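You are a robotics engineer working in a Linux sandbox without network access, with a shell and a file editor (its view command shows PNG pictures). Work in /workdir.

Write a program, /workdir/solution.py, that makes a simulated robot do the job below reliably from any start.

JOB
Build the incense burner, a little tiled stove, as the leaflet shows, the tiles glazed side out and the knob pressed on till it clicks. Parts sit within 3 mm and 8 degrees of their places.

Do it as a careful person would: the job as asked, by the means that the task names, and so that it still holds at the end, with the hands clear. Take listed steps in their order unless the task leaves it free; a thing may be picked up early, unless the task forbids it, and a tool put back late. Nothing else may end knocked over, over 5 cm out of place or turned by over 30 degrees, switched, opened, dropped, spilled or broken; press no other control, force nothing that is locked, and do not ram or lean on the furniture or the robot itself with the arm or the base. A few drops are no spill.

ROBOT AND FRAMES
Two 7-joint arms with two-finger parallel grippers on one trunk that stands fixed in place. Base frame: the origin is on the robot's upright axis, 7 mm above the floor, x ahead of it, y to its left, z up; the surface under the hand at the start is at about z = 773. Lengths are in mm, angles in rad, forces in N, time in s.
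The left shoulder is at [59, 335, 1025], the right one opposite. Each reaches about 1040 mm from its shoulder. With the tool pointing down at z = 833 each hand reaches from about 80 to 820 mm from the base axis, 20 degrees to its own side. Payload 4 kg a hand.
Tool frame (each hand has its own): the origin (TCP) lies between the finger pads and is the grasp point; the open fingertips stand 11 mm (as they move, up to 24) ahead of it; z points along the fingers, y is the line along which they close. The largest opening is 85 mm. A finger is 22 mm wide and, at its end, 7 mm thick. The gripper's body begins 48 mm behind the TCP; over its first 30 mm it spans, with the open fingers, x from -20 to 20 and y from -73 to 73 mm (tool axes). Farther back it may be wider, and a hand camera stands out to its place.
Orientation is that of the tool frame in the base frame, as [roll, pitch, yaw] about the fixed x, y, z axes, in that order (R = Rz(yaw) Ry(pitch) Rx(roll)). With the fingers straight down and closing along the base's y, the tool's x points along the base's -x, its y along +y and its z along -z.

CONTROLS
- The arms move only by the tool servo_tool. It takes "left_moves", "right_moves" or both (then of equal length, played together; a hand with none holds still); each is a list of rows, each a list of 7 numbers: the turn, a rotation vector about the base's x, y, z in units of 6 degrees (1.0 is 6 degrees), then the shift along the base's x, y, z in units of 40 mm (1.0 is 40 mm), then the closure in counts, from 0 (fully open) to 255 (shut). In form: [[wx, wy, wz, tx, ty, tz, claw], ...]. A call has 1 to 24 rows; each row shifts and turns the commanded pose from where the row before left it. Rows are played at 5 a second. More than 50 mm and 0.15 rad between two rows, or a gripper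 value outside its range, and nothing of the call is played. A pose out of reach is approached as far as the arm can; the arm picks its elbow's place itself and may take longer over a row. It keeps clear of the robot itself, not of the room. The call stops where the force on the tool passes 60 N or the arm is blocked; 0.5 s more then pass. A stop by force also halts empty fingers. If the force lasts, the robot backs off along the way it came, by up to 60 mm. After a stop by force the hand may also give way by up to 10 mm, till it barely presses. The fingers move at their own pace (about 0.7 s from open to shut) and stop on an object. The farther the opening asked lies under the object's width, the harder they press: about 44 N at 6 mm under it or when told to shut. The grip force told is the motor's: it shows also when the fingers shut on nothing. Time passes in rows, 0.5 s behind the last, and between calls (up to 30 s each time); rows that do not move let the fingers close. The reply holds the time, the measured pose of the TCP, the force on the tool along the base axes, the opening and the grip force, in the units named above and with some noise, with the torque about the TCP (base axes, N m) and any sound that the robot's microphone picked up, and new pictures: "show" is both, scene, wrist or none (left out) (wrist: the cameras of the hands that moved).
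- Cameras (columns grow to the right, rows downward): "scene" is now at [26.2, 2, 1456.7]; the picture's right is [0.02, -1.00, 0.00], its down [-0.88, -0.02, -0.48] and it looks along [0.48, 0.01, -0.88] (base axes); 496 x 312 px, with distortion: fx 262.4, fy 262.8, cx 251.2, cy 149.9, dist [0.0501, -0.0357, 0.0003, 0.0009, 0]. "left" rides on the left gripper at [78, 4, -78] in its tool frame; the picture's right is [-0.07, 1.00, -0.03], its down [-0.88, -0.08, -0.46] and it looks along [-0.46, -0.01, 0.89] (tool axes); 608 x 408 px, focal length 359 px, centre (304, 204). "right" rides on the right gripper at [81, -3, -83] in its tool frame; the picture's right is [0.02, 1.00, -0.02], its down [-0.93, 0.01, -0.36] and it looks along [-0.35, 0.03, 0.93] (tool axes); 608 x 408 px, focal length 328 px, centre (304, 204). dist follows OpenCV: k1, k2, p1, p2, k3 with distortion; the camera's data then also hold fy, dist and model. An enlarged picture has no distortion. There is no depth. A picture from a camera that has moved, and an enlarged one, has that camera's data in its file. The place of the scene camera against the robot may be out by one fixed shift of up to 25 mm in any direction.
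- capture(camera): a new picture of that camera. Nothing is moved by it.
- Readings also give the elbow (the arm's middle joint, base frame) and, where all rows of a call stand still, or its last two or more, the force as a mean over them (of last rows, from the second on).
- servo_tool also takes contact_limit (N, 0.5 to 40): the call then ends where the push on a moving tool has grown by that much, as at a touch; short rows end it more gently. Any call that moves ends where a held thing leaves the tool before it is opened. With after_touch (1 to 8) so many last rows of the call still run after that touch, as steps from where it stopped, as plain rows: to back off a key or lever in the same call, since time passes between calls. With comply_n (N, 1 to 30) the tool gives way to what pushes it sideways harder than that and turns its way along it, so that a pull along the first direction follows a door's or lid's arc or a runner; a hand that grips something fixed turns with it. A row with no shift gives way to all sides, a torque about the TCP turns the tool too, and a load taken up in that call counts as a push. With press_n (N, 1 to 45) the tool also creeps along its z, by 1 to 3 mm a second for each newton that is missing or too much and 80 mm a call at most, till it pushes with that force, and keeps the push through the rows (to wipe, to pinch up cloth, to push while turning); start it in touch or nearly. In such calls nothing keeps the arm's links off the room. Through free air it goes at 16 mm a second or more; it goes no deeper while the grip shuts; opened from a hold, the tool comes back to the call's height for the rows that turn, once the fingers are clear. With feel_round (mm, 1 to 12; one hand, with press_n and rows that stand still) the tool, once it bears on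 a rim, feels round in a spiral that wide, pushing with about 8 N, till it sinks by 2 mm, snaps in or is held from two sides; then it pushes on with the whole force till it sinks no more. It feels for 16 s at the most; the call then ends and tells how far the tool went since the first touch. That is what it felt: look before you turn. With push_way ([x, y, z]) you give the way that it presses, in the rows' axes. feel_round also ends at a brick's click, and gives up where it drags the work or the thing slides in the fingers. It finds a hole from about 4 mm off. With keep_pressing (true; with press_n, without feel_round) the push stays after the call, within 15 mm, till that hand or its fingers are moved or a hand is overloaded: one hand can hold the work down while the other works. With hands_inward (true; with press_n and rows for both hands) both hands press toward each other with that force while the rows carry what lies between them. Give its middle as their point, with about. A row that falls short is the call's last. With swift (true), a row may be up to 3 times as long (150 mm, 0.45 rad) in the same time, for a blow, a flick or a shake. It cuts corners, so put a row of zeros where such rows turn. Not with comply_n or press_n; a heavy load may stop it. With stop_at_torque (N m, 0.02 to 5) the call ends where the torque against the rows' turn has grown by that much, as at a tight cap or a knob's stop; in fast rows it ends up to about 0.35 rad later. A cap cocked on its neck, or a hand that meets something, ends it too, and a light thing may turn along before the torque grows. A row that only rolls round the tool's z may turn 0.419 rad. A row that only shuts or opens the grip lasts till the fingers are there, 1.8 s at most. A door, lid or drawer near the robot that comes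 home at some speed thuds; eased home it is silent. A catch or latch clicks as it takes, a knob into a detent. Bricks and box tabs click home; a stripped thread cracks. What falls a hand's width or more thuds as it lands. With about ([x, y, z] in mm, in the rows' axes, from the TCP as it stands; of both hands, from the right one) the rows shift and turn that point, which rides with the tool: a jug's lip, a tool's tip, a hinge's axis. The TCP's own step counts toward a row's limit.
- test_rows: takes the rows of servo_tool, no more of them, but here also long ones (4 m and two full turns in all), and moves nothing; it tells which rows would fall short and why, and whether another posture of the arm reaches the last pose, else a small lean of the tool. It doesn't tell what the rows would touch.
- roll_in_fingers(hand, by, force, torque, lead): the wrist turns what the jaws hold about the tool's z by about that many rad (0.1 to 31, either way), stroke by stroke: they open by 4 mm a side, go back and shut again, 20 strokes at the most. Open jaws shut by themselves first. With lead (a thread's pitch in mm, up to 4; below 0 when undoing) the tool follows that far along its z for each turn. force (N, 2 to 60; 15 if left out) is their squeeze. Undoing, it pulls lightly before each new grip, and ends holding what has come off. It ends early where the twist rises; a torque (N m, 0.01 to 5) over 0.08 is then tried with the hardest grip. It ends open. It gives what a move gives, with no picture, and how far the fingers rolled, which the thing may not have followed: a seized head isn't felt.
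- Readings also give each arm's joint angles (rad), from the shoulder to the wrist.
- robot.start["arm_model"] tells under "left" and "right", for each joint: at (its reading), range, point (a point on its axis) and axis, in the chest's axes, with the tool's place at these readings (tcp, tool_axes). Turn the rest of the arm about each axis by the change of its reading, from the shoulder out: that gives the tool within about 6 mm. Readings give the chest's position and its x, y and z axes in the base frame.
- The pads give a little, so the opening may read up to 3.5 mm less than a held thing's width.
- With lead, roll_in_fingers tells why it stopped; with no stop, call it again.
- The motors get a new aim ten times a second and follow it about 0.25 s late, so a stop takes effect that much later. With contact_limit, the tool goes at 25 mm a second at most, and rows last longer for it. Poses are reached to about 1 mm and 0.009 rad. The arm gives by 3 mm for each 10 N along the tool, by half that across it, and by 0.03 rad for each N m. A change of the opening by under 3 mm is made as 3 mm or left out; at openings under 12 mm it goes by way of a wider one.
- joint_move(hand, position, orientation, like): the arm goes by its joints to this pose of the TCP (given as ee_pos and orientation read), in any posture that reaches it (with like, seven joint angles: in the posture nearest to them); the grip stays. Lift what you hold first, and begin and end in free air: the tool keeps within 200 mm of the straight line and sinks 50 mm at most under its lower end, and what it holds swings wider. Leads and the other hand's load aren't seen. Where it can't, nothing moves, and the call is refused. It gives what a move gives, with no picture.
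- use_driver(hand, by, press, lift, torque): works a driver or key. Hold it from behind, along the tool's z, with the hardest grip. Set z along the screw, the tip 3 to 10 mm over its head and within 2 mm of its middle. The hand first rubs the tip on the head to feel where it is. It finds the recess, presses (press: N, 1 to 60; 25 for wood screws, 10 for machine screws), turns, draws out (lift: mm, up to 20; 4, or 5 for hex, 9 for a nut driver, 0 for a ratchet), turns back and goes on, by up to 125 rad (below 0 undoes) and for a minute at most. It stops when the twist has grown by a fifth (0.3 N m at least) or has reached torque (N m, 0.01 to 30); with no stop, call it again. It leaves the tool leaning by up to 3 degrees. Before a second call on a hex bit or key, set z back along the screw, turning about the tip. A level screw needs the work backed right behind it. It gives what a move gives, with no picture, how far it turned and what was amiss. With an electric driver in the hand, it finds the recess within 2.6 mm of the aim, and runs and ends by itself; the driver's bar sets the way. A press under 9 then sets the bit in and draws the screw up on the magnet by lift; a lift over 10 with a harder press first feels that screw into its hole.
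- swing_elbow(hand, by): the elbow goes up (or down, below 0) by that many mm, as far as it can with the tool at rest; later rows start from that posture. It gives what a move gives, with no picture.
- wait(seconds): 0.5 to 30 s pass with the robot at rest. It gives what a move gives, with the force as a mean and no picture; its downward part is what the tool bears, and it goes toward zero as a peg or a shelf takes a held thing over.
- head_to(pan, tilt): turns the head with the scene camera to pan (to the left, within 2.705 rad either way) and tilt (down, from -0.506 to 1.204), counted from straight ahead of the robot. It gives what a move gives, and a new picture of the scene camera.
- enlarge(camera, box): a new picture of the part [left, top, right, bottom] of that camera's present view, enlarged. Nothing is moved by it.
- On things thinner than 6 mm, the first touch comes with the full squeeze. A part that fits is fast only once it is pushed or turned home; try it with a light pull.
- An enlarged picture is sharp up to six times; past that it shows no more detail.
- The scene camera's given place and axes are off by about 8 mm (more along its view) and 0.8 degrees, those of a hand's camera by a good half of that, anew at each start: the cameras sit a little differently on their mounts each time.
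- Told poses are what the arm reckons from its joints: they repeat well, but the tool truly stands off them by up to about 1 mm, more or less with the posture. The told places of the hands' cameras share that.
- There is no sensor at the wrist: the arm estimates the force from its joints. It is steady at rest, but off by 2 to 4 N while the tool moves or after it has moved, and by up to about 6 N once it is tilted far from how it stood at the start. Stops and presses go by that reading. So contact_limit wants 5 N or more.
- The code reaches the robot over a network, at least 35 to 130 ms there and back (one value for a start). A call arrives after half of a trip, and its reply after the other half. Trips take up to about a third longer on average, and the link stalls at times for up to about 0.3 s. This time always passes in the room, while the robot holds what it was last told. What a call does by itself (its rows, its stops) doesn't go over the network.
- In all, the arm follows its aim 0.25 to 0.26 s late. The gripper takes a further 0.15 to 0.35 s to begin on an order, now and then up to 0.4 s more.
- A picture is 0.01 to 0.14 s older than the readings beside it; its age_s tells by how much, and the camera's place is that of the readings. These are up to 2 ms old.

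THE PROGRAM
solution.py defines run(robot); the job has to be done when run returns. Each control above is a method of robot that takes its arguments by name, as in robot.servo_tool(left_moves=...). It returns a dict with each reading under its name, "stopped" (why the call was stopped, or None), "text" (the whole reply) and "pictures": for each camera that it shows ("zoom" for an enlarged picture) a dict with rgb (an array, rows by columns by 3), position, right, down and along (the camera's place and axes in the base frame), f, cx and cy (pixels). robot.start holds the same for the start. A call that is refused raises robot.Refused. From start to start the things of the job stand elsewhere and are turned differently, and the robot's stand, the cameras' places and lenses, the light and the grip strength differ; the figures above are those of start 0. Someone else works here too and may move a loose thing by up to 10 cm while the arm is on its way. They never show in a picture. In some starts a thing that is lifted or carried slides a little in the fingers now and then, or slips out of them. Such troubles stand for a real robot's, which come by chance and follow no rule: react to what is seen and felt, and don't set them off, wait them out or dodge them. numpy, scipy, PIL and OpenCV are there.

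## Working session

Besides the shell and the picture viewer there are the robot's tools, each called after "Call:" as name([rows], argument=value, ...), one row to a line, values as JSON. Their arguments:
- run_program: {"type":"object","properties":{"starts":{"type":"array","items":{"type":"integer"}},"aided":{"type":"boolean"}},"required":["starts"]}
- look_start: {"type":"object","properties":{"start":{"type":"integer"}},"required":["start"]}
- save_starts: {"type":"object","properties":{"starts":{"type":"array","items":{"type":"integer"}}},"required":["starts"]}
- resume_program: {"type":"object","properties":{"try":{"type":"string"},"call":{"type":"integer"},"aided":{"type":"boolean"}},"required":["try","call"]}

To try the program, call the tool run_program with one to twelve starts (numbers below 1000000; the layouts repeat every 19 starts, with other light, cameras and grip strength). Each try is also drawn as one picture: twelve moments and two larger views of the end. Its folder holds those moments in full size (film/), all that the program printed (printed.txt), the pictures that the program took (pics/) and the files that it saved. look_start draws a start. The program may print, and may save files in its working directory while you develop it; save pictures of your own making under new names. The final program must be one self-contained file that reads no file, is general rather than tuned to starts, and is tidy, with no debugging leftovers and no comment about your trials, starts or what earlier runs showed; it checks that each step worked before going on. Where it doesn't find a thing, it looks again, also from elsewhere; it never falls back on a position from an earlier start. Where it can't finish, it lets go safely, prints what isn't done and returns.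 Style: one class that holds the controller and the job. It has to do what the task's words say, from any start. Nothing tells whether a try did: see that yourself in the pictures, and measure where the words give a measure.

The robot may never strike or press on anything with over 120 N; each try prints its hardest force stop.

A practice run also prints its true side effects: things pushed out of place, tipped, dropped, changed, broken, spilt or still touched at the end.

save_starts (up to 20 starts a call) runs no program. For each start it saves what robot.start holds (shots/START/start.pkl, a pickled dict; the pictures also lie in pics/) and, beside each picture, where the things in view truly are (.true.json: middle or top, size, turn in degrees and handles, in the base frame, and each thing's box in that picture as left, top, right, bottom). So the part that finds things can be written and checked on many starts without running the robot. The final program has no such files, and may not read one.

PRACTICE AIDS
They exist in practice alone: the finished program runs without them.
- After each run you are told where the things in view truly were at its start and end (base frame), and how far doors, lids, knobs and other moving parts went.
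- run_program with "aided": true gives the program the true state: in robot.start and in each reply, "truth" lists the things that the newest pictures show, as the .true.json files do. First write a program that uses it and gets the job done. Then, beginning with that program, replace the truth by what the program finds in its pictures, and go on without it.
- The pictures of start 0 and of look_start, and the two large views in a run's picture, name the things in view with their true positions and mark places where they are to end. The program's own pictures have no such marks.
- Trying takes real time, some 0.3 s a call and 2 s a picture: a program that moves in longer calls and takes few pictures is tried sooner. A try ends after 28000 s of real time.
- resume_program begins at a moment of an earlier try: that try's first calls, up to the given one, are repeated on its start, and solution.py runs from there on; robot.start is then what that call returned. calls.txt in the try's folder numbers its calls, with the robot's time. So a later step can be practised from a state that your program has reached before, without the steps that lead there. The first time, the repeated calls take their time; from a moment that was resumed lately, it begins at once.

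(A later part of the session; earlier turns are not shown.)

```bash
cd /workdir && wc -l src/*.py && cat src/i_job.py
```

```text
  169 src/a_geo.py
  194 src/b_models.py
  124 src/c_fit.py
  212 src/d_find.py
   40 src/e_arm.py
  276 src/f_ctl.py
  318 src/g_see.py
  162 src/h_plan.py
  326 src/i_job.py
 1821 total

    # ------------------------------------------------------------ taking a part and putting it down

    def corners(self, kind, place):
        return apply(place, self.shape(kind).corners)

    def best_shift(self, part, place, view, way, least, most):
        """How far a part has to be shifted this way to suit the view best; small shifts are preferred."""
        shape, camera, shifts = self.shape(part.kind), camera_from_base(view), np.arange(least, most, 0.4)
        self.read_colours(view)
        screens = self.screens(view, apply(place, shape.middle), shape.radius + most, [part])
        scores = slide_scores(view, shape, camera @ place, screens, camera[:3, :3] @ way, shifts)
        return shifts[np.argmax(scores * np.where(abs(shifts) < 1.9, 1.3, 1))]

    def check(self, hand, part):
        """Measures a part below the hand, and gives it up for lost if it is not there."""
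        self.rest()
        view = self.close_view(hand, self.corners(part.kind, part.pose), 15)
        across = unit(view.tool[:3, 1] * (1, 1, 0))
        along = np.cross(across, Z)
        fits = [self.measure(part.kind, pose(k * across) @ part.pose, [view], [part], RESTING) for k in (0, -2, 2)]
        place = best_fit(fits).pose
        place = pose(along * self.best_shift(part, place, view, along, -4.8, 5)) @ place
        fit = self.measure(part.kind, place, [view], [part], RESTING, (1, 0.7, 0.7, 0.5))
        if max(fit.quality, fit.share - 0.35) < 0.42 or norm((fit.pose - part.pose)[:3, 3]) > 6:
            self.lose(part, self.middle(part))
            raise RuntimeError(f"the {part.kind} is not where it should be")
        part.pose = fit.pose

    def pick(self, plan):
        """Looks at the part from close by, takes it and lifts it."""
        hand, part, grasp, start = plan.hand, plan.part, plan.grasp, plan.start
        part.pose = start.place
        try:
            self.travel(hand, start.tool @ pose(-LIFT * Z), start.gap)
        except RuntimeError:
            self.failed_grasps.append(start.tool)
            raise
        self.check(hand, part)
        goal = part.pose @ grasp.local @ pose(-hand.pads)
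        if self.settle(hand, goal, 1.0):
            self.set_gap(hand, grasp.width - 4 if part.kind == "cone" else 0)
        if not self.holds(hand, grasp.width - 4.5, grasp.width + 3):
            self.failed_grasps.append(goal)
            self.let_go(hand, start.gap, LIFT)
            self.lose(part, self.middle(part))
            raise RuntimeError(f"the fingers did not get the {part.kind}")
        grip = inverse(self.tool(hand)) @ part.pose
        grip[1, 3] = inverse(grasp.local)[1, 3] + hand.pads[1]
        hand.load, hand.grip, hand.width, self.brush = part, grip, grasp.width, 0.0
        self.shift(hand, LIFT * Z, 15)
        if part.kind == "dome":
            hand.grip = grip @ turn(Z * self.vent_angle(hand))

    def vent_angle(self, hand):
        """How far the held dome is spun from the way the leaflet shows it, with one of its vents at the front."""
        self.rest()
        place = self.tool(hand) @ hand.grip
        view = self.close_view(hand, self.corners("dome", place))
        self.read_colours(view)
        angles = heading(inverse(camera_from_base(view) @ place)[:3, 3]) + np.linspace(-np.pi, np.pi, 61) / VENT_COUNT
        arc = VENT_RADIUS * (np.outer(np.cos(angles), X) + np.outer(np.sin(angles), Y))
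        band = self.scale * np.array([arc + (VENT_HEIGHT + up) * Z for up in (-3, 0, 3)])
        green = look_up(view, locate(view, apply(place, band)), GREEN).sum(0)
        return np.angle(green @ np.exp(1j * VENT_COUNT * (angles - heading(-Y)))) / VENT_COUNT

    def ease_off(self, hand):
        """Takes off any upward or downward push."""
        self.play(hand, [pose(Z * (self.tool(hand) - hand.aim)[2, 3]) @ hand.aim])

    def let_go(self, hand, gap, rise):
        """Takes off any push, opens the fingers and rises."""
        hand.load = None
        self.ease_off(hand)
        self.set_gap(hand, gap)
        self.shift(hand, rise * Z, 15)

    def correct_height(self, hand, by):
        """Takes the load to hang this much higher, on the same line of sight from the camera."""
        sight = apply(hand.grip, self.shape(hand.load.kind).middle) - hand.mount[:3, 3]
        hand.grip = pose(sight * by / min(self.tool(hand)[2, :3] @ sight, -norm(sight) / 2)) @ hand.grip

    def sight_load(self, hand, view):
        """Measures how the load sits in the fingers, where it may have slid or swung. Returns by how much it has."""
        part, before = hand.load, view.tool @ hand.grip
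        slide = self.best_shift(part, before, view, -Z, -8, 16)
        pivot = view.tool @ pose((fingertip(hand.width) - 5) * Z)
        hanging = inverse(pivot) @ pose(-Z * slide * (abs(slide) > 1.3)) @ before
        swings = (0, -0.1, 0.1, -0.2, 0.2) if part.kind == "bench" else (0,)
        fits = [self.measure(part.kind, pivot @ turn(Y * swing) @ hanging, [view], [part], HELD, (1.5, 1, 0.7, 0.5),
                             view.tool[:3, :3]) for swing in swings]
        fit = max(fits, key=lambda fit: fit.share + 0.12 * (fit is fits[0]))
        if fit.quality < 0.35:
            fit = self.improve(fit, [view], [part], 0.55)
        if fit.quality >= 0.35:
            hand.grip, sunk = inverse(view.tool) @ fit.pose, (before - fit.pose)[2, 3]
            if abs(sunk) < 2.7:
                self.correct_height(hand, sunk)
        return norm((view.tool @ hand.grip - before)[:3, 3])

    def sight_base(self, base, view):
        """Measures the thing that takes the load. Returns by how much its place changed."""
        before = self.levelled(base.kind, base.pose)
        fit = self.measure_level(base, before, [view])
        if fit.share < 0.5:
            self.stove_in_doubt = True
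            raise RuntimeError(f"the {base.kind} is not where it was")
        if base is self.frame:
            self.move_stove(fit.pose)
        base.pose = fit.pose
        return norm((fit.pose - before)[:3, 3])

    def aim_load(self, hand, seat, budget=np.inf):
        """The best stance that brings the load to its seat as it is held, or None."""
        spin_step = 2 * np.pi / VENT_COUNT if seat.name == "dome" else SPIN_STEP
        grasp = Record(local=inverse(hand.grip), width=hand.width, spin_step=spin_step)
        return self.stance(hand, hand.load, self.seat_pose(seat), grasp, seat.depth + 20, seat.lean + 0.1, budget,
                           slack=1.5)

    def put(self, hand, seat):
        """Lines the load up with a seat by sight, lowers it in by touch and lets go."""
        part, base, end = hand.load, self.base_of(seat), self.aim_load(hand, seat)
        if not end:
            raise RuntimeError(f"the {part.kind} cannot reach its place as it is held")
        local, on_board = inverse(base.pose) @ end.place, base is self.board

        def above(height, aside=(0, 0)):
            tool = base.pose @ local @ inverse(hand.grip)
            return pose(rot(Z * heading(tool[:3, 0])) @ np.r_[aside, height]) @ tool

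        def height():
            return (self.tool(hand) - above(0))[2, 3]

        def sight():
            self.rest()
            tools = self.tool(hand), above(seat.depth - 5)
            view = self.close_view(hand, np.vstack([self.corners(part.kind, tool @ hand.grip) for tool in tools]), 25)
            return (0 if on_board else self.sight_base(base, view)) + self.sight_load(hand, view)

        # The cornice would hide the frame, so it is held aside for the look.
        lookout = next(((x, 0) for x in (-60, -40, -20) if seat.name == "cornice"
                        and self.reachable(hand, above(seat.depth + 22, (x, 0)))), (0, 0))
        self.travel(hand, above(seat.depth + 22, lookout))
        self.clicked = False
        for number, aside in enumerate(FEELING):
            if sight() > 2.5:
                self.settle(hand, above(seat.depth + 12, lookout), 2)
                sight()
            bite = fingertip(hand.width) - self.corners(part.kind, hand.grip)[:, 2].min()
            if part.kind in ("tile", "door") and bite < 5 and not on_board:
                raise RuntimeError(f"the {part.kind} has slid too far in the fingers")
            if self.settle(hand, above(seat.depth + 4, aside), 2 if on_board else 0.5):
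                self.shift(hand, -(height() + 10) * Z, 2, contact_limit=7)
            seated = height() < seat.enough
            if seated and (abs(height()) < 1.3 or number or seat.name not in LOOSE_FITTING):
                break
            touched_at = 0 if seated else np.clip(height(), seat.depth - 1.6, seat.depth)
            if abs(touched_at - height()) < 12:
                self.correct_height(hand, touched_at - height())
            self.shift(hand, (seat.depth + 12 - height()) * Z, 10)
            self.glide(hand, above(seat.depth + 12, lookout), 15)
        else:
            raise RuntimeError(f"the {part.kind} does not go into its place")
        if seat.name == "knob":
            self.press_home(hand)
            self.centre(hand, base)
        part.pose = base.pose @ local
        if seat.name in LOOSE_FITTING:
            self.centre(hand, part)
        self.let_go(hand, end.gap, max(LIFT, seat.depth))
        self.check(hand, part)
        if seat.name == "knob" and self.clicked:
            base.pose = part.pose @ inverse(local)

    def press_home(self, hand):
        """Presses down, harder and harder, until the knob clicks."""
        for force in (14, 24, 34, 44):
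            if not self.clicked:
                self.play(hand, [hand.aim] * 10, press_n=force, push_way=[0, 0, -1])
                self.shift(hand, 8 * Z, 2, contact_limit=5)  # the stop takes the push off again

    def centre(self, hand, part):
        """Slides a part that has play in its seat to the middle of what it stands on, and of the stove."""
        seats = {seat.kind: seat for seat in self.seats}
        things = part, self.base_of(seats[part.kind]), self.frame
        self.ease_off(hand)
        for _ in range(3):
            self.rest()
            view = self.close_view(hand, self.corners("cornice", self.seat_pose(seats["cornice"])), 35)
            own, *below = (self.measure_level(thing, thing.pose, [view]) for thing in things)
            middles = [apply(fit.pose, self.scale * STOVE_Y * Y * (fit.kind == "frame")) for fit in below]
            weights = [min(fit.count, 50) * (fit.share > 0.5) for fit in below]
            if own.share < 0.5 or not any(weights):
                break
            part.pose, before = own.pose, self.tool(hand)
            offset = (np.average(middles, 0, weights) - part.pose[:3, 3]) * (1, 1, 0)
            if not 0.9 < norm(offset) < 4.5:
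                break
            self.settle(hand, pose(offset + 0.3 * Z) @ before, 0.6)
            part.pose = pose((self.tool(hand) - before)[:3, 3] * (1, 1, 0)) @ part.pose

    def set_down(self, hand):
        """Puts the load on a free spot, upright if the hand can turn it so."""
        part, tool = hand.load, self.tool(hand)
        for up in Z, max(SIDES, key=lambda side: side @ (tool @ hand.grip)[2, :3]):
            for spot in islice(self.spots(part, tool[:3, 3], up), 60):
                if self.aim_load(hand, spot, 14):
                    return self.put(hand, spot)
        raise RuntimeError(f"there is no room to put down the {part.kind}")

    # ------------------------------------------------------------ the job

    def note_seated(self, seat):
        """The part that has been seen to sit in this seat, if any; it then counts as built in."""
        for part in self.loose(seat.kind):
            error = inverse(self.seat_pose(seat)) @ part.pose
            yaw = wrap(heading(error[:3, 0]), PERIODS[part.kind]) if part.kind in PERIODS else 0
            if norm(error[:3, 3]) < 2.8 and np.hypot(norm(error[:2, 2]), yaw) < 0.13:
                part.built, seat.part = True, part
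        return seat.part

    def on_stove(self, part):
        return (abs(apply(inverse(self.frame.pose), self.middle(part))) < self.shape("frame").high)[:2].all()

    def fill(self, seat):
        """Moves a part to this seat, by way of free spots where it needs a new grasp."""
        for entry in self.missing:
            if entry.near is not None or not self.loose(seat.kind):
                self.find_again(entry, self.seat_pose(seat))
        if seat.kind == "door":
            self.seek_door()
        for _ in range(5):
            if self.note_seated(seat):
                break
            if not (parts := self.loose(seat.kind)):
                raise RuntimeError(f"no {seat.kind} is in sight")
            parts = [part for part in parts if self.on_stove(part)] or parts
            plan = self.plan(parts, self.endings(parts[0], [seat]), budget=25) or self.detour(parts, seat)
            self.pick(plan)
            self.put(plan.hand, plan.seat)

    def press_knob(self):
        """Presses the knob home with the fingertips, if it has not clicked while it was held."""
        if not self.clicked:
            top = apply(self.seat_pose(self.seats[-1]), self.shape("knob").high * Z)
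            hand = self.nearer_hand(top)
            self.travel(hand, pose(top + (fingertip(0) + 25) * Z, tool_axes(1.3 * hand.side)), 0)
            self.shift(hand, -30 * Z, 2, contact_limit=7)
            self.press_home(hand)
            self.let_go(hand, 0, LIFT)

    def recover(self):
        """After a setback: lifts the hands clear, inspects the stove if need be, and puts down any load."""
        self.rest()
        for hand in self.hands:
            for _ in range(5):
                if self.clearance(apply(self.tool(hand), self.outline(hand)), [hand.load]) < 15:
                    self.shift(hand, 30 * Z, 15)
        if self.stove_in_doubt:
            self.inspect()
        for hand in self.hands:
            if hand.load:
                self.set_down(hand)

    def prepare(self):
        """Gets to know the scene, and lists the seats at the kit's size.

        A part is in once it touches down less than enough above its seat; lean is how far the tool may lean there.
        """
        if not self.board:
            self.calibrate()
        self.survey()
        self.seats = [Record(name=name, kind=kind, base=base, local=pose(self.scale * np.array(place), rot(Z * yaw)),
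                             enough={"tile": 7, "door": 7, "bench": 2.4, "cone": 4}.get(kind, 5),
                             depth=self.scale * depth, lean=0.45, cost=0.0, part=None)
                      for name, kind, base, place, yaw, depth in seat_list()]

    def withdraw(self, hand):
        """Takes a hand out of the way; anything that it still holds is first lowered onto what lies beneath."""
        if hand.load:
            self.shift(hand, (self.board.pose - hand.aim)[2, 3] * Z, 5, contact_limit=7)
            hand.load.pose = self.tool(hand) @ hand.grip
            self.let_go(hand, hand.width + 10, LIFT)
        self.park(hand)

    def attempt(self, step):
        """Runs a step, and tells why if it does not work."""
        try:
            step()
        except (RuntimeError, ValueError, cv2.error, self.robot.Refused) as setback:
            print(setback)

    def persist(self, step, done, tries):
        """Has goes at a step until it is done."""
        for _ in range(tries):
            if not any(hand.load for hand in self.hands):
                self.attempt(step)
            if done():
                return True
            self.attempt(self.recover)
        return False

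    def fill_seats(self):
        """Follows the leaflet, step by step, as far as that works."""
        def next_step():
            self.fill(next(seat for seat in self.seats if not seat.part))

        return all(seat.part or self.persist(next_step, lambda: seat.part, 9) for seat in self.seats)

    def build(self):
        """The whole job."""
        pressed = False
        if self.persist(self.prepare, lambda: self.seats, 3) and self.fill_seats():
            pressed = self.persist(self.press_knob, lambda: self.clicked, 2)
            self.attempt(self.inspect)
            self.fill_seats()
        for hand, _ in product(self.hands, range(3)):
            if not hand.parked or hand.load:
                self.attempt(partial(self.withdraw, hand))
        undone = [seat.name for seat in self.seats if not seat.part] if self.seats else ["all parts"]
        undone += [] if pressed else ["pressing the knob home"]
        print("Not done: " + ", ".join(undone) if undone else "The incense burner is built.")


def run(robot):
    StoveBuilder(robot).build()
```

```bash
cd /workdir && cat src/h_plan.py src/f_ctl.py
```

```text
    # ------------------------------------------------------------ choosing how to move a part

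    def levelled(self, kind, place, slack=2.0):
        """The pose without any barely measurable tilt, or gap to the board or table.

        A tipped round part is also spun till its y is level.
        """
        shape, axes = self.shape(kind), place[:3, :3]
        up = max(np.vstack([axes.T, -axes.T]), key=lambda axis: axis[2])
        if norm(up[:2]) * shape.radius < slack:
            axes = shortest_turn(up, Z) @ axes
        if kind not in PERIODS and norm(axes[:2, 2]) > 0.01:
            axes = axes @ rot(Z * heading(-axes[2]))
        place = pose(apply(place, shape.middle), axes) @ pose(-shape.middle)
        height = self.corners(kind, place)[:, 2].min() - self.board.pose[2, 3]
        gap = min(height, height + self.scale * BOARD_THICKNESS, key=abs)
        return pose(-Z * gap * (abs(gap) < 3.5)) @ place

    def grasps(self, kind):
        """The ways to hold a part, as tool poses in its own frame, the best liked first."""
        grasps, flips = [], (0, np.pi) if PERIODS.get(kind) == 2 * np.pi else (0,)
        for closing, width, point, inset, pitches, cost in HOLDS[kind]:
            for flip, pitch in product(flips, np.unique(np.outer((-1, 1), pitches))):
                axes, span = rot(closing) @ tool_axes(flip, pitch), width * self.scale
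                local = pose(self.scale * np.array(point) + axes[:, 2] * (inset * self.scale - fingertip(span)), axes)
                x, _, z = apply(inverse(local), self.shape(kind).skin).T
                if ((abs(x) < 9) & (z < fingertip(span) - 2)).any():
                    grasps.append(Record(local=local, width=span, spin_step=SPIN_STEP,
                                         cost=cost + 3 * min(abs(pitch), 0.42)))
        return sorted(grasps, key=lambda grasp: grasp.cost)

    def strain(self, hand, tool, lift, most_lean):
        """A cost for leaning, most of all off the board, and for nearing the arm's limits up to lift mm higher."""
        lean = np.arccos(np.clip(-tool[2, 2], -1, 1))
        if lean > most_lean:
            return np.inf
        rooms, last_joints = np.array([posture(hand.shoulder, pose(Z * up) @ tool) for up in (0, lift)]).T
        if rooms.min() < 0 or abs(last_joints).max() > 2.85:
            return np.inf
        overhang = max(0, self.beyond(apply(tool, -100 * Z)) - self.beyond(tool[:3, 3]))
        cramp = ramp(rooms.min(), 25, 0) + ramp(abs(last_joints).max(), 2.2, 2.85)
        return 2 * lean ** 2 + overhang / 25 + 2 * cramp

    def distrust(self, tool):
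        """A cost for tool poses like those at which a grasp has failed."""
        return sum(8 * np.exp(-(norm((tool - failed)[:3, 3]) / 5) ** 2
                              - (norm(np.cross(tool[:3, 1:3].T, failed[:3, 1:3].T)) / 0.4) ** 2)
                   for failed in self.failed_grasps)

    def stance(self, hand, part, place, grasp, lift, most_lean, budget=np.inf, slack=0.0, approach=()):
        """The best tool pose and finger opening for this grasp on a part at this place, if any is within the budget.

        The hand also has to be free and in reach when it is drawn back by each length of the approach.
        """
        spins = np.arange(0, 2 * np.pi - 0.1, PERIODS.get(part.kind, grasp.spin_step))
        places = [place @ turn(Z * spin) for spin in spins]
        strains = [self.strain(hand, spun @ grasp.local, lift, most_lean) for spun in places]
        best = None
        for strain, spun in sorted(zip(strains, places), key=lambda pair: pair[0]):
            if strain >= budget:
                break
            tool = spun @ grasp.local
            if not all(self.reachable(hand, tool @ pose(-back * Z)) for back in approach):
                continue
            strain += 3 * abs(tool[2, 1]) + (self.distrust(tool) if approach else 0)
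            for margin, cost in ((6, strain), (4, strain + 0.5), (2.5, strain + 1.5)):
                gap = round(grasp.width + 2 * margin)
                points = apply(tool, hand_model(gap).points) + 1.5 * Z  # a light touch from above does no harm
                if cost < budget:
                    rooms = self.distances(points, [part], 8 - slack) + slack
                    cost += (4 / rooms - 0.5).sum() if rooms.min() > 0.3 else np.inf
                if cost < budget and all(self.clearance(points - back * tool[:3, 2], [part]) > 4 - 2 * slack
                                         for back in approach):
                    best, budget = Record(cost=cost, place=spun, tool=tool, gap=gap), cost
        return best

    def endings(self, part, seats, dislike=10.0, most_cost=30.0):
        """For each grasp and hand that can put the part in one of the seats: the best such seat, and the cost."""
        for grasp, hand in product(self.grasps(part.kind), self.hands):
            best, budget = None, most_cost
            for seat in seats if grasp.cost < dislike else ():
                place = self.seat_pose(seat)
                if end := self.stance(hand, part, place, grasp, seat.depth + 30, seat.lean, budget - seat.cost):
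                    best = Record(hand=hand, grasp=grasp, seat=seat, cost=grasp.cost + seat.cost + end.cost)
                    budget = seat.cost + end.cost - 0.3
            if best:
                yield best

    def plan(self, parts, endings, lying=None, budget=45.0):
        """The cheapest way to take one of the parts to one of the endings, or None.

        With lying, the part is taken to lie there instead of where it is. With a choice of parts
        the hand farther from the seat goes first, to leave the other one's for where it cannot reach.
        """
        best = None
        for ending in endings:
            hand, seat = ending.hand, ending.seat
            if ending.grasp.cost + seat.cost / 2 >= budget:
                break
            cost = ending.cost + 0.3 * (len(parts) > 1 and hand is self.nearer_hand(self.seat_pose(seat)[:3, 3]))
            for part in parts if cost < budget else ():
                place = self.levelled(part.kind, part.pose if lying is None else lying)
                if start := self.stance(hand, part, place, ending.grasp, LIFT, MOST_LEAN, budget - cost,
                                        self.brush if lying is None else 0, (LIFT / 2, LIFT)):
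                    budget = cost + start.cost
                    best = Record(hand=hand, part=part, grasp=ending.grasp, start=start, seat=seat, cost=budget)
        return best

    def seat_pose(self, seat):
        return self.base_of(seat).pose @ seat.local

    def base_of(self, seat):
        return next(thing for thing in self.things if thing.kind == seat.base)

    def spots(self, part, near, up=Z, room=15):
        """Free places on the board, as seats, where a part can be stood with this side up; the nearest first."""
        shape = self.shape(part.kind)
        steps = np.linspace(-1, 1, 19) * (shape.radius + room)
        disc = lattice(steps, steps, 6).reshape(-1, 3)
        disc = disc[norm(disc[:, :2], axis=1) <= steps[-1]]
        xs, ys = (np.arange(-half, half, 28) for half in self.scale * BOARD_HALF - shape.radius - 15)
        points = lattice(xs, ys).reshape(-1, 3)
        for point in sorted(points, key=lambda point: norm(apply(self.board.pose, point) - near) - point[0] / 2):
            if self.clearance(apply(self.board.pose, point + disc), [part]) > 5:
                for yaw in np.arange(0, PERIODS.get(part.kind, 1) if up[2] == 1 else 2 * np.pi, np.pi / 2):
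                    local = pose(point - Z * (shape.corners @ up).min(), rot(Z * yaw) @ shortest_turn(up, Z))
                    yield Record(name="free spot", base="board", local=local, depth=0.0, enough=12,
                                 lean=MOST_LEAN, cost=0.0)

    def stopovers(self, part, endings, up, room, budget=18.0):
        """Free spots from which the part, put down with this side up, can be taken on to one of the endings."""
        found, near = [], (self.middle(part) + self.frame.pose[:3, 3]) / 2
        for number, spot in enumerate(islice(self.spots(part, near, up, room), 100)):
            if onward := self.plan([part], endings, self.seat_pose(spot), budget):
                spot.cost = onward.cost + 0.03 * number
                found.append(spot)
            if len(found) == 12:
                break
        return sorted(found, key=lambda spot: spot.cost)

    def detour(self, parts, seat):
        """A plan that stands a part where it can be taken to its seat, or else lays it where it can be stood up.

        A part that lies upside down in a tight place is first taken to where it can be laid on its side.
        """
        for part in sorted(parts, key=lambda part: -part.pose[2, 2]):
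            standing = list(self.endings(part, self.stopovers(part, list(self.endings(part, [seat])), Z, 15)))
            plan = self.plan([part], standing)
            for up in SIDES[:4 if part.kind in PERIODS else 1]:
                if not plan or plan.cost > 13:
                    lying = self.endings(part, self.stopovers(part, standing, up, 35), np.inf)
                    plan = self.plan([part], lying, budget=plan.cost if plan else 80) or plan
            if not plan and part.pose[2, 2] < -0.5:
                lying = list(self.endings(part, self.stopovers(part, standing, X, 35)))
                upturned = self.endings(part, self.stopovers(part, lying, -Z, 35, 35), np.inf, 50)
                plan = self.plan([part], upturned, budget=80)
            if plan:
                return plan
        self.brush = 2.5
        self.lose(parts[0], self.middle(parts[0]))
        raise RuntimeError(f"no hand can take the {parts[0].kind} as it lies")


# ---------------------------------------------------------------- the robot at work

# The first look is aimed here, at the table in front of the robot.
AHEAD = np.array([460.0, 60.0, 785.0])
# How high a part is lifted, how far the tool may lean, and the steps in which it is tried around a round part.
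LIFT, MOST_LEAN, SPIN_STEP = 60.0, 1.1, np.pi / 12
# The sideways offsets at which a part is offered to its seat, one after the other.
FEELING = [(0, 0), (0, 0), (0.9, 0), (-0.9, 0), (0, 1), (0, -1), (1.8, 0), (-1.8, 0), (0, 0)]
SIDES = (X, -X, Y, -Y, Z, -Z)


class StoveBuilder:
    """The controller of both arms, and the job.

    A step that does not work raises RuntimeError; the job then looks again and has another go.
    Of a hand, aim is the commanded pose; mount and grip are the poses of its camera and its load in the tool frame.
    """

    def __init__(self, robot):
        self.robot = robot
        self.readings = robot.start
        self.hands = []
        for name, side in (("left", 1), ("right", -1)):
            picture = robot.start["pictures"][name]
            shoulder = np.add(robot.start["chest position"], robot.start["arm_model"][name]["point"][1])
            hand = Record(name=name, side=side, shoulder=shoulder, parked=False,
                          claw=0, load=None, grip=None, width=0.0, pads=np.zeros(3),
                          grey=None, focal=picture["f"], size=np.array(picture["rgb"].shape[1::-1]))
            hand.aim = self.tool(hand)
            hand.told_mount = hand.mount = inverse(hand.aim) @ self.camera_pose(picture)
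            self.hands.append(hand)
        self.scale = 1.0
        self.shapes = {}
        self.things, self.missing, self.seats, self.failed_grasps = [], [], [], []
        self.frame = self.board = None
        self.stove_in_doubt = self.clicked = False
        self.brush = 0.0  # how far the fingers may brush other things aside to get at a part

    # ------------------------------------------------------------ readings and rows

    def tool(self, hand):
        angles = self.readings[hand.name + "_orientation"]
        return pose(self.readings[hand.name + "_ee_pos"], Rotation.from_euler("xyz", angles).as_matrix())

    def gap(self, hand):
        return self.readings[hand.name + "_finger_gap"]

    def joints(self, hand):
        return np.array(self.readings[hand.name + "_joint angles"])

    def holds(self, hand, least, most=85):
        """Whether the fingers press on something, at an opening between these two."""
        return least < self.gap(hand) < most and self.readings[hand.name + "_grip_force"] > 5

    def mind_load(self, hand):
        """Notes it if the load has left the fingers."""
        if hand.load and not self.holds(hand, hand.width / 2):
            part, hand.load = hand.load, None
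            self.lose(part, self.tool(hand)[:3, 3])
            raise RuntimeError(f"the {part.kind} slipped from the {hand.name} hand")

    def play(self, hand, path, gap=None, **options):
        """Sends a path as rows. Returns why it was stopped, or None."""
        if gap is not None:
            hand.claw = int(np.clip(round(255 * (1 - gap / 85)), 0, 255))
        hand.parked = False
        for first in range(0, len(path), 24):
            poses = [hand.aim] + path[first:first + 24]
            rows = [np.r_[rotvec(b @ inverse(a)) / np.radians(6), (b - a)[:3, 3] / 40].tolist() + [hand.claw]
                    for a, b in zip(poses, poses[1:])]
            self.readings = self.robot.servo_tool(**{hand.name + "_moves": rows}, **options)
            self.clicked |= any(sound in str(self.readings.get("heard")) for sound in ("snap", "click"))
            tool, hand.aim = self.tool(hand), poses[-1]
            if self.readings["stopped"] or "press_n" in options:
                way = tool[:3, 2] if "press_n" in options else unit((poses[-1] - poses[0])[:3, 3])
                hand.aim = pose(way * (way @ (tool - hand.aim)[:3, 3])) @ hand.aim
            astray = norm((tool - hand.aim)[:3, 3]) > 6 or norm(rotvec(tool @ inverse(hand.aim))) > 0.05
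            if astray:
                hand.aim = tool
            self.mind_load(hand)
            if self.readings["stopped"] or astray:
                return self.readings["stopped"] or "the arm fell short"
        return None

    def glide(self, hand, goal, step=42.0, **options):
        return self.play(hand, straight_path(hand.aim, goal, step=step), **options)

    def shift(self, hand, by, step=42.0, **options):
        return self.glide(hand, pose(by) @ hand.aim, step, **options)

    def settle(self, hand, goal, tolerance):
        """Goes gently to a near goal, with corrections down to the tolerance. Returns whether the way was free."""
        for share in (0.7, 0.6, 0.5):
            tool = self.tool(hand)
            hand.aim = nudged(hand.aim, share * np.r_[(tool - hand.aim)[:3, 3], rotvec(tool @ inverse(hand.aim))])
            touched = self.glide(hand, goal, 10, contact_limit=8)
            error = (self.tool(hand) - goal)[:3, 3]
            if touched or norm(error) > 2.4 or norm(error * (1, 1, 0.6)) < tolerance:
                break
        return norm(error) <= 2.4

    def set_gap(self, hand, gap):
        self.play(hand, [hand.aim], gap)

    def rest(self, seconds=0.5):
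        self.readings = self.robot.wait(seconds=seconds)

    # ------------------------------------------------------------ keeping clear of things

    def shape(self, kind):
        if kind not in self.shapes:
            spacing = {"board": 10, "leaflet": 60, "frame": 3, "cornice": 2.5, "cone": 1, "knob": 1}.get(kind, 1.5)
            self.shapes[kind] = make_shape(SOLIDS[kind], 1 if kind == "leaflet" else self.scale, spacing, 1.5 * spacing)
        return self.shapes[kind]

    def add_thing(self, kind, place):
        thing = Record(kind=kind, pose=place, built=kind == "frame", plate=np.zeros(2))
        self.things.append(thing)
        return thing

    def loose(self, *kinds):
        return [thing for thing in self.things if thing.kind in kinds and not thing.built]

    def middle(self, thing):
        return apply(thing.pose, self.shape(thing.kind).middle)

    def beyond(self, points, inset=0.0):
        """How far points lie outside the board's outline, or outside one that is inset from it."""
        outside = abs(apply(inverse(self.board.pose), points)[..., :2]) - self.scale * BOARD_HALF + inset
        return norm(outside.clip(0), axis=-1)

    def others(self, *apart_from):
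        return [thing for thing in self.things if not any(thing is other for other in apart_from)]

    def distances(self, points, apart_from=(), enough=30.0):
        """How far the points stay from the table and from each thing near them, up to enough."""
        found = [points[:, 2].min() - self.board.pose[2, 3] + BOARD_THICKNESS if self.board else enough]
        low, high = points.min(0), points.max(0)
        for thing in self.others(*apart_from):
            shape, middle = self.shape(thing.kind), self.middle(thing)
            if norm(middle - middle.clip(low, high)) < shape.radius + enough:
                local = apply(inverse(thing.pose), points)
                near = ((local > shape.low - enough) & (local < shape.high + enough)).all(1)
                if near.any():
                    found.append(depths(shape, local[near]).min())
        return np.minimum(found, enough)

    def clearance(self, points, apart_from=()):
        return self.distances(points, apart_from).min()

    def outline(self, hand):
        """Points all over the hand and its load, in the tool frame."""
        points = hand_model(round(self.gap(hand))).points
        if hand.load:
            shape = self.shape(hand.load.kind)
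            points = np.vstack([points, apply(hand.grip, np.vstack([shape.corners[::3], shape.skin[::6]]))])
        return points

    def reachable(self, hand, tool, margin=0.0):
        room, last_joint = posture(hand.shoulder, tool)
        return room > margin and abs(last_joint) < 2.95

    def can_follow(self, hand, path):
        """Whether the arm stays within its limits all along a path; a wrist that is bent backward is not foreseen."""
        room, last_joint = np.array([posture(hand.shoulder, tool) for tool in [hand.aim] + path]).T
        last_joint = np.unwrap(np.r_[-hand.side * self.joints(hand)[6], last_joint])[1:]
        may_turn = self.joints(hand)[5] < 0 or abs(last_joint).max() < max(3.1, abs(last_joint[0]) + 0.1)
        return may_turn and room.min() > min(room[0], 0) - 4

    def route(self, hand, goal, gap=None):
        """The lowest clear path that goes up, across and down to the goal."""
        start, points = hand.aim, self.outline(hand)
        if gap is not None:
            points = np.vstack([points, hand_model(round(gap)).fingers.edge])

        def room(tool):
            return self.clearance(apply(tool, points), [hand.load])

        def clear(poses, needed):
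            return all(room(b) > needed and room((a + b) / 2) > needed for a, b in zip(poses, poses[1:]))

        at_start, at_goal, lowest = room(start) - 2, max(room(goal) - 2, 1), min(start[2, 3], goal[2, 3])
        heights = lowest + np.r_[0:100:20, 100:301:40]
        for (across_room, shaft_room), bow, height in product(((18, 18), (8, 8), (18, 3)), (0, 90, -90), heights):
            corners = [pose(Z * max(height - tool[2, 3], 0)) @ tool for tool in (start, goal)]
            for extra_spin in (0, -2 * np.pi, 2 * np.pi):
                across = straight_path(*corners, extra_spin, step=42 if bow == 0 else 25)
                if bow and len(across) < 12:
                    continue
                across = [pose(X * bow * np.sin(np.pi * (k + 1) / len(across))) @ tool for k, tool in enumerate(across)]
                up = straight_path(start, corners[0]) if height > start[2, 3] else []
                down = straight_path(corners[1], goal) if height > goal[2, 3] else []
                if (self.can_follow(hand, up + across + down) and clear(corners[:1] + across, across_room)
                        and clear([start] + up, min(shaft_room, at_start))
                        and clear(corners[1:] + down, min(shaft_room, at_goal))):
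                    return up + across + down
        raise RuntimeError(f"no clear way for the {hand.name} hand")

    def travel(self, hand, goal, gap=None):
        """Takes the hand through free air to the goal, with the other hand out of its way."""
        for other in self.hands:
            if self.wound_up(hand, 1.7) if other is hand else not other.parked:
                self.park(other)
        self.follow(hand, goal, gap)

    def follow(self, hand, goal, gap=None):
        stopped = self.play(hand, self.route(hand, goal, gap), gap)
        if stopped and not self.readings["stopped"]:
            stopped = self.play(hand, self.route(hand, goal, gap), gap)
        if stopped:
            raise RuntimeError(f"the {hand.name} hand did not arrive: {stopped}")

    def wound_up(self, hand, limit):
        return max(abs(self.joints(hand)[[2, 4]])) > limit or self.joints(hand)[5] < 0

    def park(self, hand):
        """Takes the hand out to its own side, and there unwinds the arm if it needs it."""
        place = pose(hand.shoulder + (330, 200 * hand.side, 30), tool_axes(1.3 * hand.side))
        self.follow(hand, place)
        if self.wound_up(hand, 1.2):
            angles = Rotation.from_matrix(place[:3, :3]).as_euler("xyz").tolist()
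            self.readings = self.robot.joint_move(hand=hand.name, position=place[:3, 3].tolist(), orientation=angles,
                                                  like=[-0.55 * hand.side, 0.2, 0, 1.6, 0, 1.3, 2.4])
            hand.aim = self.tool(hand)
        hand.parked = True

    # ------------------------------------------------------------ taking pictures

    @staticmethod
    def camera_pose(picture):
        axes = np.c_[picture["right"], picture["down"], picture["along"]]
        return pose(picture["position"], Rotation.from_matrix(axes).as_matrix())

    def enlarged(self, hand, low, high):
        window = np.r_[low, high].round().astype(int).tolist()
        return self.robot.enlarge(camera=hand.name, box=window)["pictures"]["zoom"]

    def as_view(self, hand, picture, rgb):
        return Record(hand=hand, rgb=rgb, focal=picture["f"], centre=np.array([picture["cx"], picture["cy"]]) - 0.5,
                      tool=self.camera_pose(picture) @ inverse(hand.told_mount), gap=self.gap(hand), colours=None,
                      tone=toned(rgb, rgb.shape != picture["rgb"].shape))

    def wide_view(self, hand, fine=False):
        """All that the hand's camera sees; a fine view is pieced together from four enlargements."""
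        count = 2 if fine else 1
        part = hand.size / count
        pieces = [[self.enlarged(hand, part * (i, j), part * (i + 1, j + 1)) for i in range(count)]
                  for j in range(count)]
        return self.as_view(hand, pieces[0][0], np.vstack([np.hstack([p["rgb"] for p in row]) for row in pieces]))

    def close_view(self, hand, points, margin=10.0):
        """An enlargement that shows these points, and margin mm around them."""
        seen = apply(inverse(self.tool(hand) @ hand.mount), points)
        where = pixels(Record(focal=hand.focal, centre=hand.size / 2), seen)
        extent = np.ptp(where, axis=0) + 2 * margin * hand.focal / max(seen[:, 2].mean(), 50)
        half = hand.size / 2 * np.clip((extent / hand.size).max(), 0.2, 1)
        middle = np.clip((where.min(0) + where.max(0)) / 2, half, hand.size - half)
        picture = self.enlarged(hand, middle - half, middle + half)
        return self.as_view(hand, picture, picture["rgb"])

    def face(self, hand, target, distance, spin, pitch=0.0, roll=0.0):
        """Points the hand's camera at the target, as nearly with this attitude as the arm can."""
        sight = unit(hand.mount[:3, :3] @ (0, -0.12, 1))
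        points = self.outline(hand)
        tips = 0, -0.15, 0.15, -0.3, 0.3, -0.5, 0.5
        changes = product((0, -0.4, 0.4, -0.9, 0.9), tips, tips, (0, -0.15, 0.2, 0.5))
        for a, b, c, farther in sorted(changes, key=lambda change: norm(np.multiply(change, (0.5, 1, 1, 1.5)))):
            axes = tool_axes(spin + a, pitch + b, roll + c)
            tool = pose(target - axes @ (hand.mount[:3, 3] + sight * distance * (1 + farther)), axes)
            if self.reachable(hand, tool, 20) and self.clearance(apply(tool, points), [hand.load]) > 25:
                self.travel(hand, tool, None if hand.load else 85)
                self.rest()
                return
        raise RuntimeError(f"the {hand.name} hand finds no place to look from")
```

```bash
cd /workdir && cat lg.sh dev_tail.py; ls runs/022_start80; wc -l runs/022_start8*/log.txt runs/022_start103/log.txt
```

```text
# lg.sh run from to : compact log lines
sed -n "$2,$3p" runs/$1/log.txt | sed -E "s/ q \[[^]]*\]//; s/\[ +/[/g; s/([^ ]) +/\1 /g; s/\{'contact_limit': /L/; s/the commanded pose is now the measured one//; s/\{'stopped': '?(stopped)?//" | cut -c1-${4:-190}

import pickle,time,traceback,copy
Setback=RuntimeError
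LOG=open('log.txt','w')
def say(*a): print(*a,file=LOG,flush=True)
np.set_printoptions(precision=2,suppress=True,linewidth=220)
class Counting:
    def __init__(s,r): s.r=r; s.n=0; s.start=r.start; s.Refused=r.Refused
    def __getattr__(s,k):
        f=getattr(s.r,k)
        def g(**a):
            s.n+=1
            return f(**a)
        return g
def brief(a):
    if isinstance(a,np.ndarray) and a.shape==(4,4): return f'{a[:3,3]} z{a[:3,2]} y{np.degrees(heading(a[:3,0])):.1f}'
    if isinstance(a,Record):
        d=vars(a)
        if 'grasp' in d: return f'<plan {a.hand.name} {brief(a.part)} to {a.seat.name} cost {a.cost:.1f} w{a.grasp.width:.1f} gap{a.start.gap} {brief(a.grasp.local)}>'
        if 'quality' in d: return f"<fit {a.kind} q{a.quality:.2f} s{a.share:.2f} c{a.colour:.2f} n{a.count:.0f} v{a.values} {brief(a.pose)}>"
        return '<'+' '.join(str(d[k]) for k in ('name','kind') if k in d)+(' '+brief(d['pose']) if 'pose' in d else '')+'>'
    if isinstance(a,(list,tuple)): return '['+', '.join(brief(x) for x in a[:14])+']'
    if isinstance(a,float): return f'{a:.2f}'
    return str(a)[:200]
class Dev(StoveBuilder):
    tag=''; nv=0; depth=0
    def as_view(self,hand,picture,rgb):
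        v=super().as_view(hand,picture,rgb)
        d={k:x for k,x in vars(v).items() if k not in('tone','hand','rgb')}
        d.update(jpg=cv2.imencode('.jpg',rgb[:,:,::-1],[cv2.IMWRITE_JPEG_QUALITY,97,cv2.IMWRITE_JPEG_SAMPLING_FACTOR,cv2.IMWRITE_JPEG_SAMPLING_FACTOR_444])[1],hand=hand.name,tag=self.tag,mount=hand.mount,state=self.state(),n=self.nv)
        with open('views.pkl','ab') as f: pickle.dump(d,f)
        say(' '*self.depth,'view',self.nv,self.tag); self.nv+=1
        return v
    def state(self):
        return pickle.dumps({k:({a:b for a,b in v.items() if a not in('pictures','truth')} if k=='readings' else v) for k,v in vars(self).items() if k not in('robot','shapes','depth','tag','nv')})
    def play(self,hand,path,gap=None,**o):
        try: r=super().play(hand,path,gap,**o)
        finally:
            T=self.tool(hand); s=self.readings; h=hand.name
            extra={k:v for k,v in s.items() if not k.startswith(('left','right','chest','head')) and k not in('text','pictures','time_s','truth') and v is not None}
            say(' '*self.depth,'.',h[0],f'#{self.robot.n}',len(path),path[-1][:3,3],'err',(T-path[-1])[:3,3],'F',s[h+'_contact_force'],'gap',s[h+'_finger_gap'],s[h+'_grip_force'],'q',np.array(s[h+'_joint angles']).round(1),'t',s['time_s'],o or '',extra or '')
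        return r
def traced(name,quiet=False):
    f=getattr(StoveBuilder,name)
    def g(self,*a,**k):
        old=self.tag
        if name in('measure','improve') and old in('search','improve','measure_level') or name=='correct_height' and old=='sight_load': return f(self,*a,**k)
        if name in SAVE:
            with open('states.pkl','ab') as o: pickle.dump((self.robot.n,self.state()),o)
        if not quiet and name!='measure_level': say(' '*self.depth+name,f'#{self.robot.n}',*[brief(x) for x in a])
        self.depth+=1; self.tag=name; t=time.process_time()
        try: r=f(self,*a,**k)
        except Setback as e:
            say(' '*self.depth+'!!',name,e); raise
        finally: self.depth-=1; self.tag=old
        if r is not None: say(' '*self.depth+'=',name,brief(r),'%.1fs'%(time.process_time()-t))
        return r
    setattr(Dev,name,g)
SAVE=['fill']
for n in 'spot_frame calibrate survey seek_door find_again find_stove lose fill pick put recover detour sight_load correct_height set_down press_knob centre vent_angle inspect measure_level'.split():
    if hasattr(StoveBuilder,n): traced(n)
for n in 'search measure improve'.split():
    if hasattr(StoveBuilder,n): traced(n,True)
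def run(robot):
    b=Dev(Counting(robot))
    pickle.dump({k:v for k,v in robot.start.items()},open('start.pkl','wb'))
    try:
        b.build()
        if all(s.part for s in b.seats):
            V=[]
            for h in b.hands: V+=b.look_around(h,b.middle(b.frame)+40*Z,330); b.park(h)
            F=StoveBuilder.measure(b,'frame',b.frame.pose,V,[b.frame]); b.move_stove(F.pose); o=''
            for t in b.things:
                if t.kind in('cornice','dome','knob','bench'):
                    f=StoveBuilder.measure(b,t.kind,t.pose,V,[t],(2,2,2,.01,.01,.05)); o+=f" {t.kind[:3]}{((inverse(F.pose)@f.pose)[:3,3]-b.scale*STOVE_Y*Y).round(1)}"
            say('FINAL %.3f'%b.scale,o)
    except Exception: say(traceback.format_exc()); print('CRASH',traceback.format_exc()[-300:])
    with open('states.pkl','ab') as o: pickle.dump((b.robot.n,b.state()),o)
calls.txt
film
film.png
log.txt
pics
printed.txt
solution.py
start.pkl
states.pkl
views.pkl
   767 runs/022_start80/log.txt
   873 runs/022_start83/log.txt
   561 runs/022_start103/log.txt
  2201 total
```

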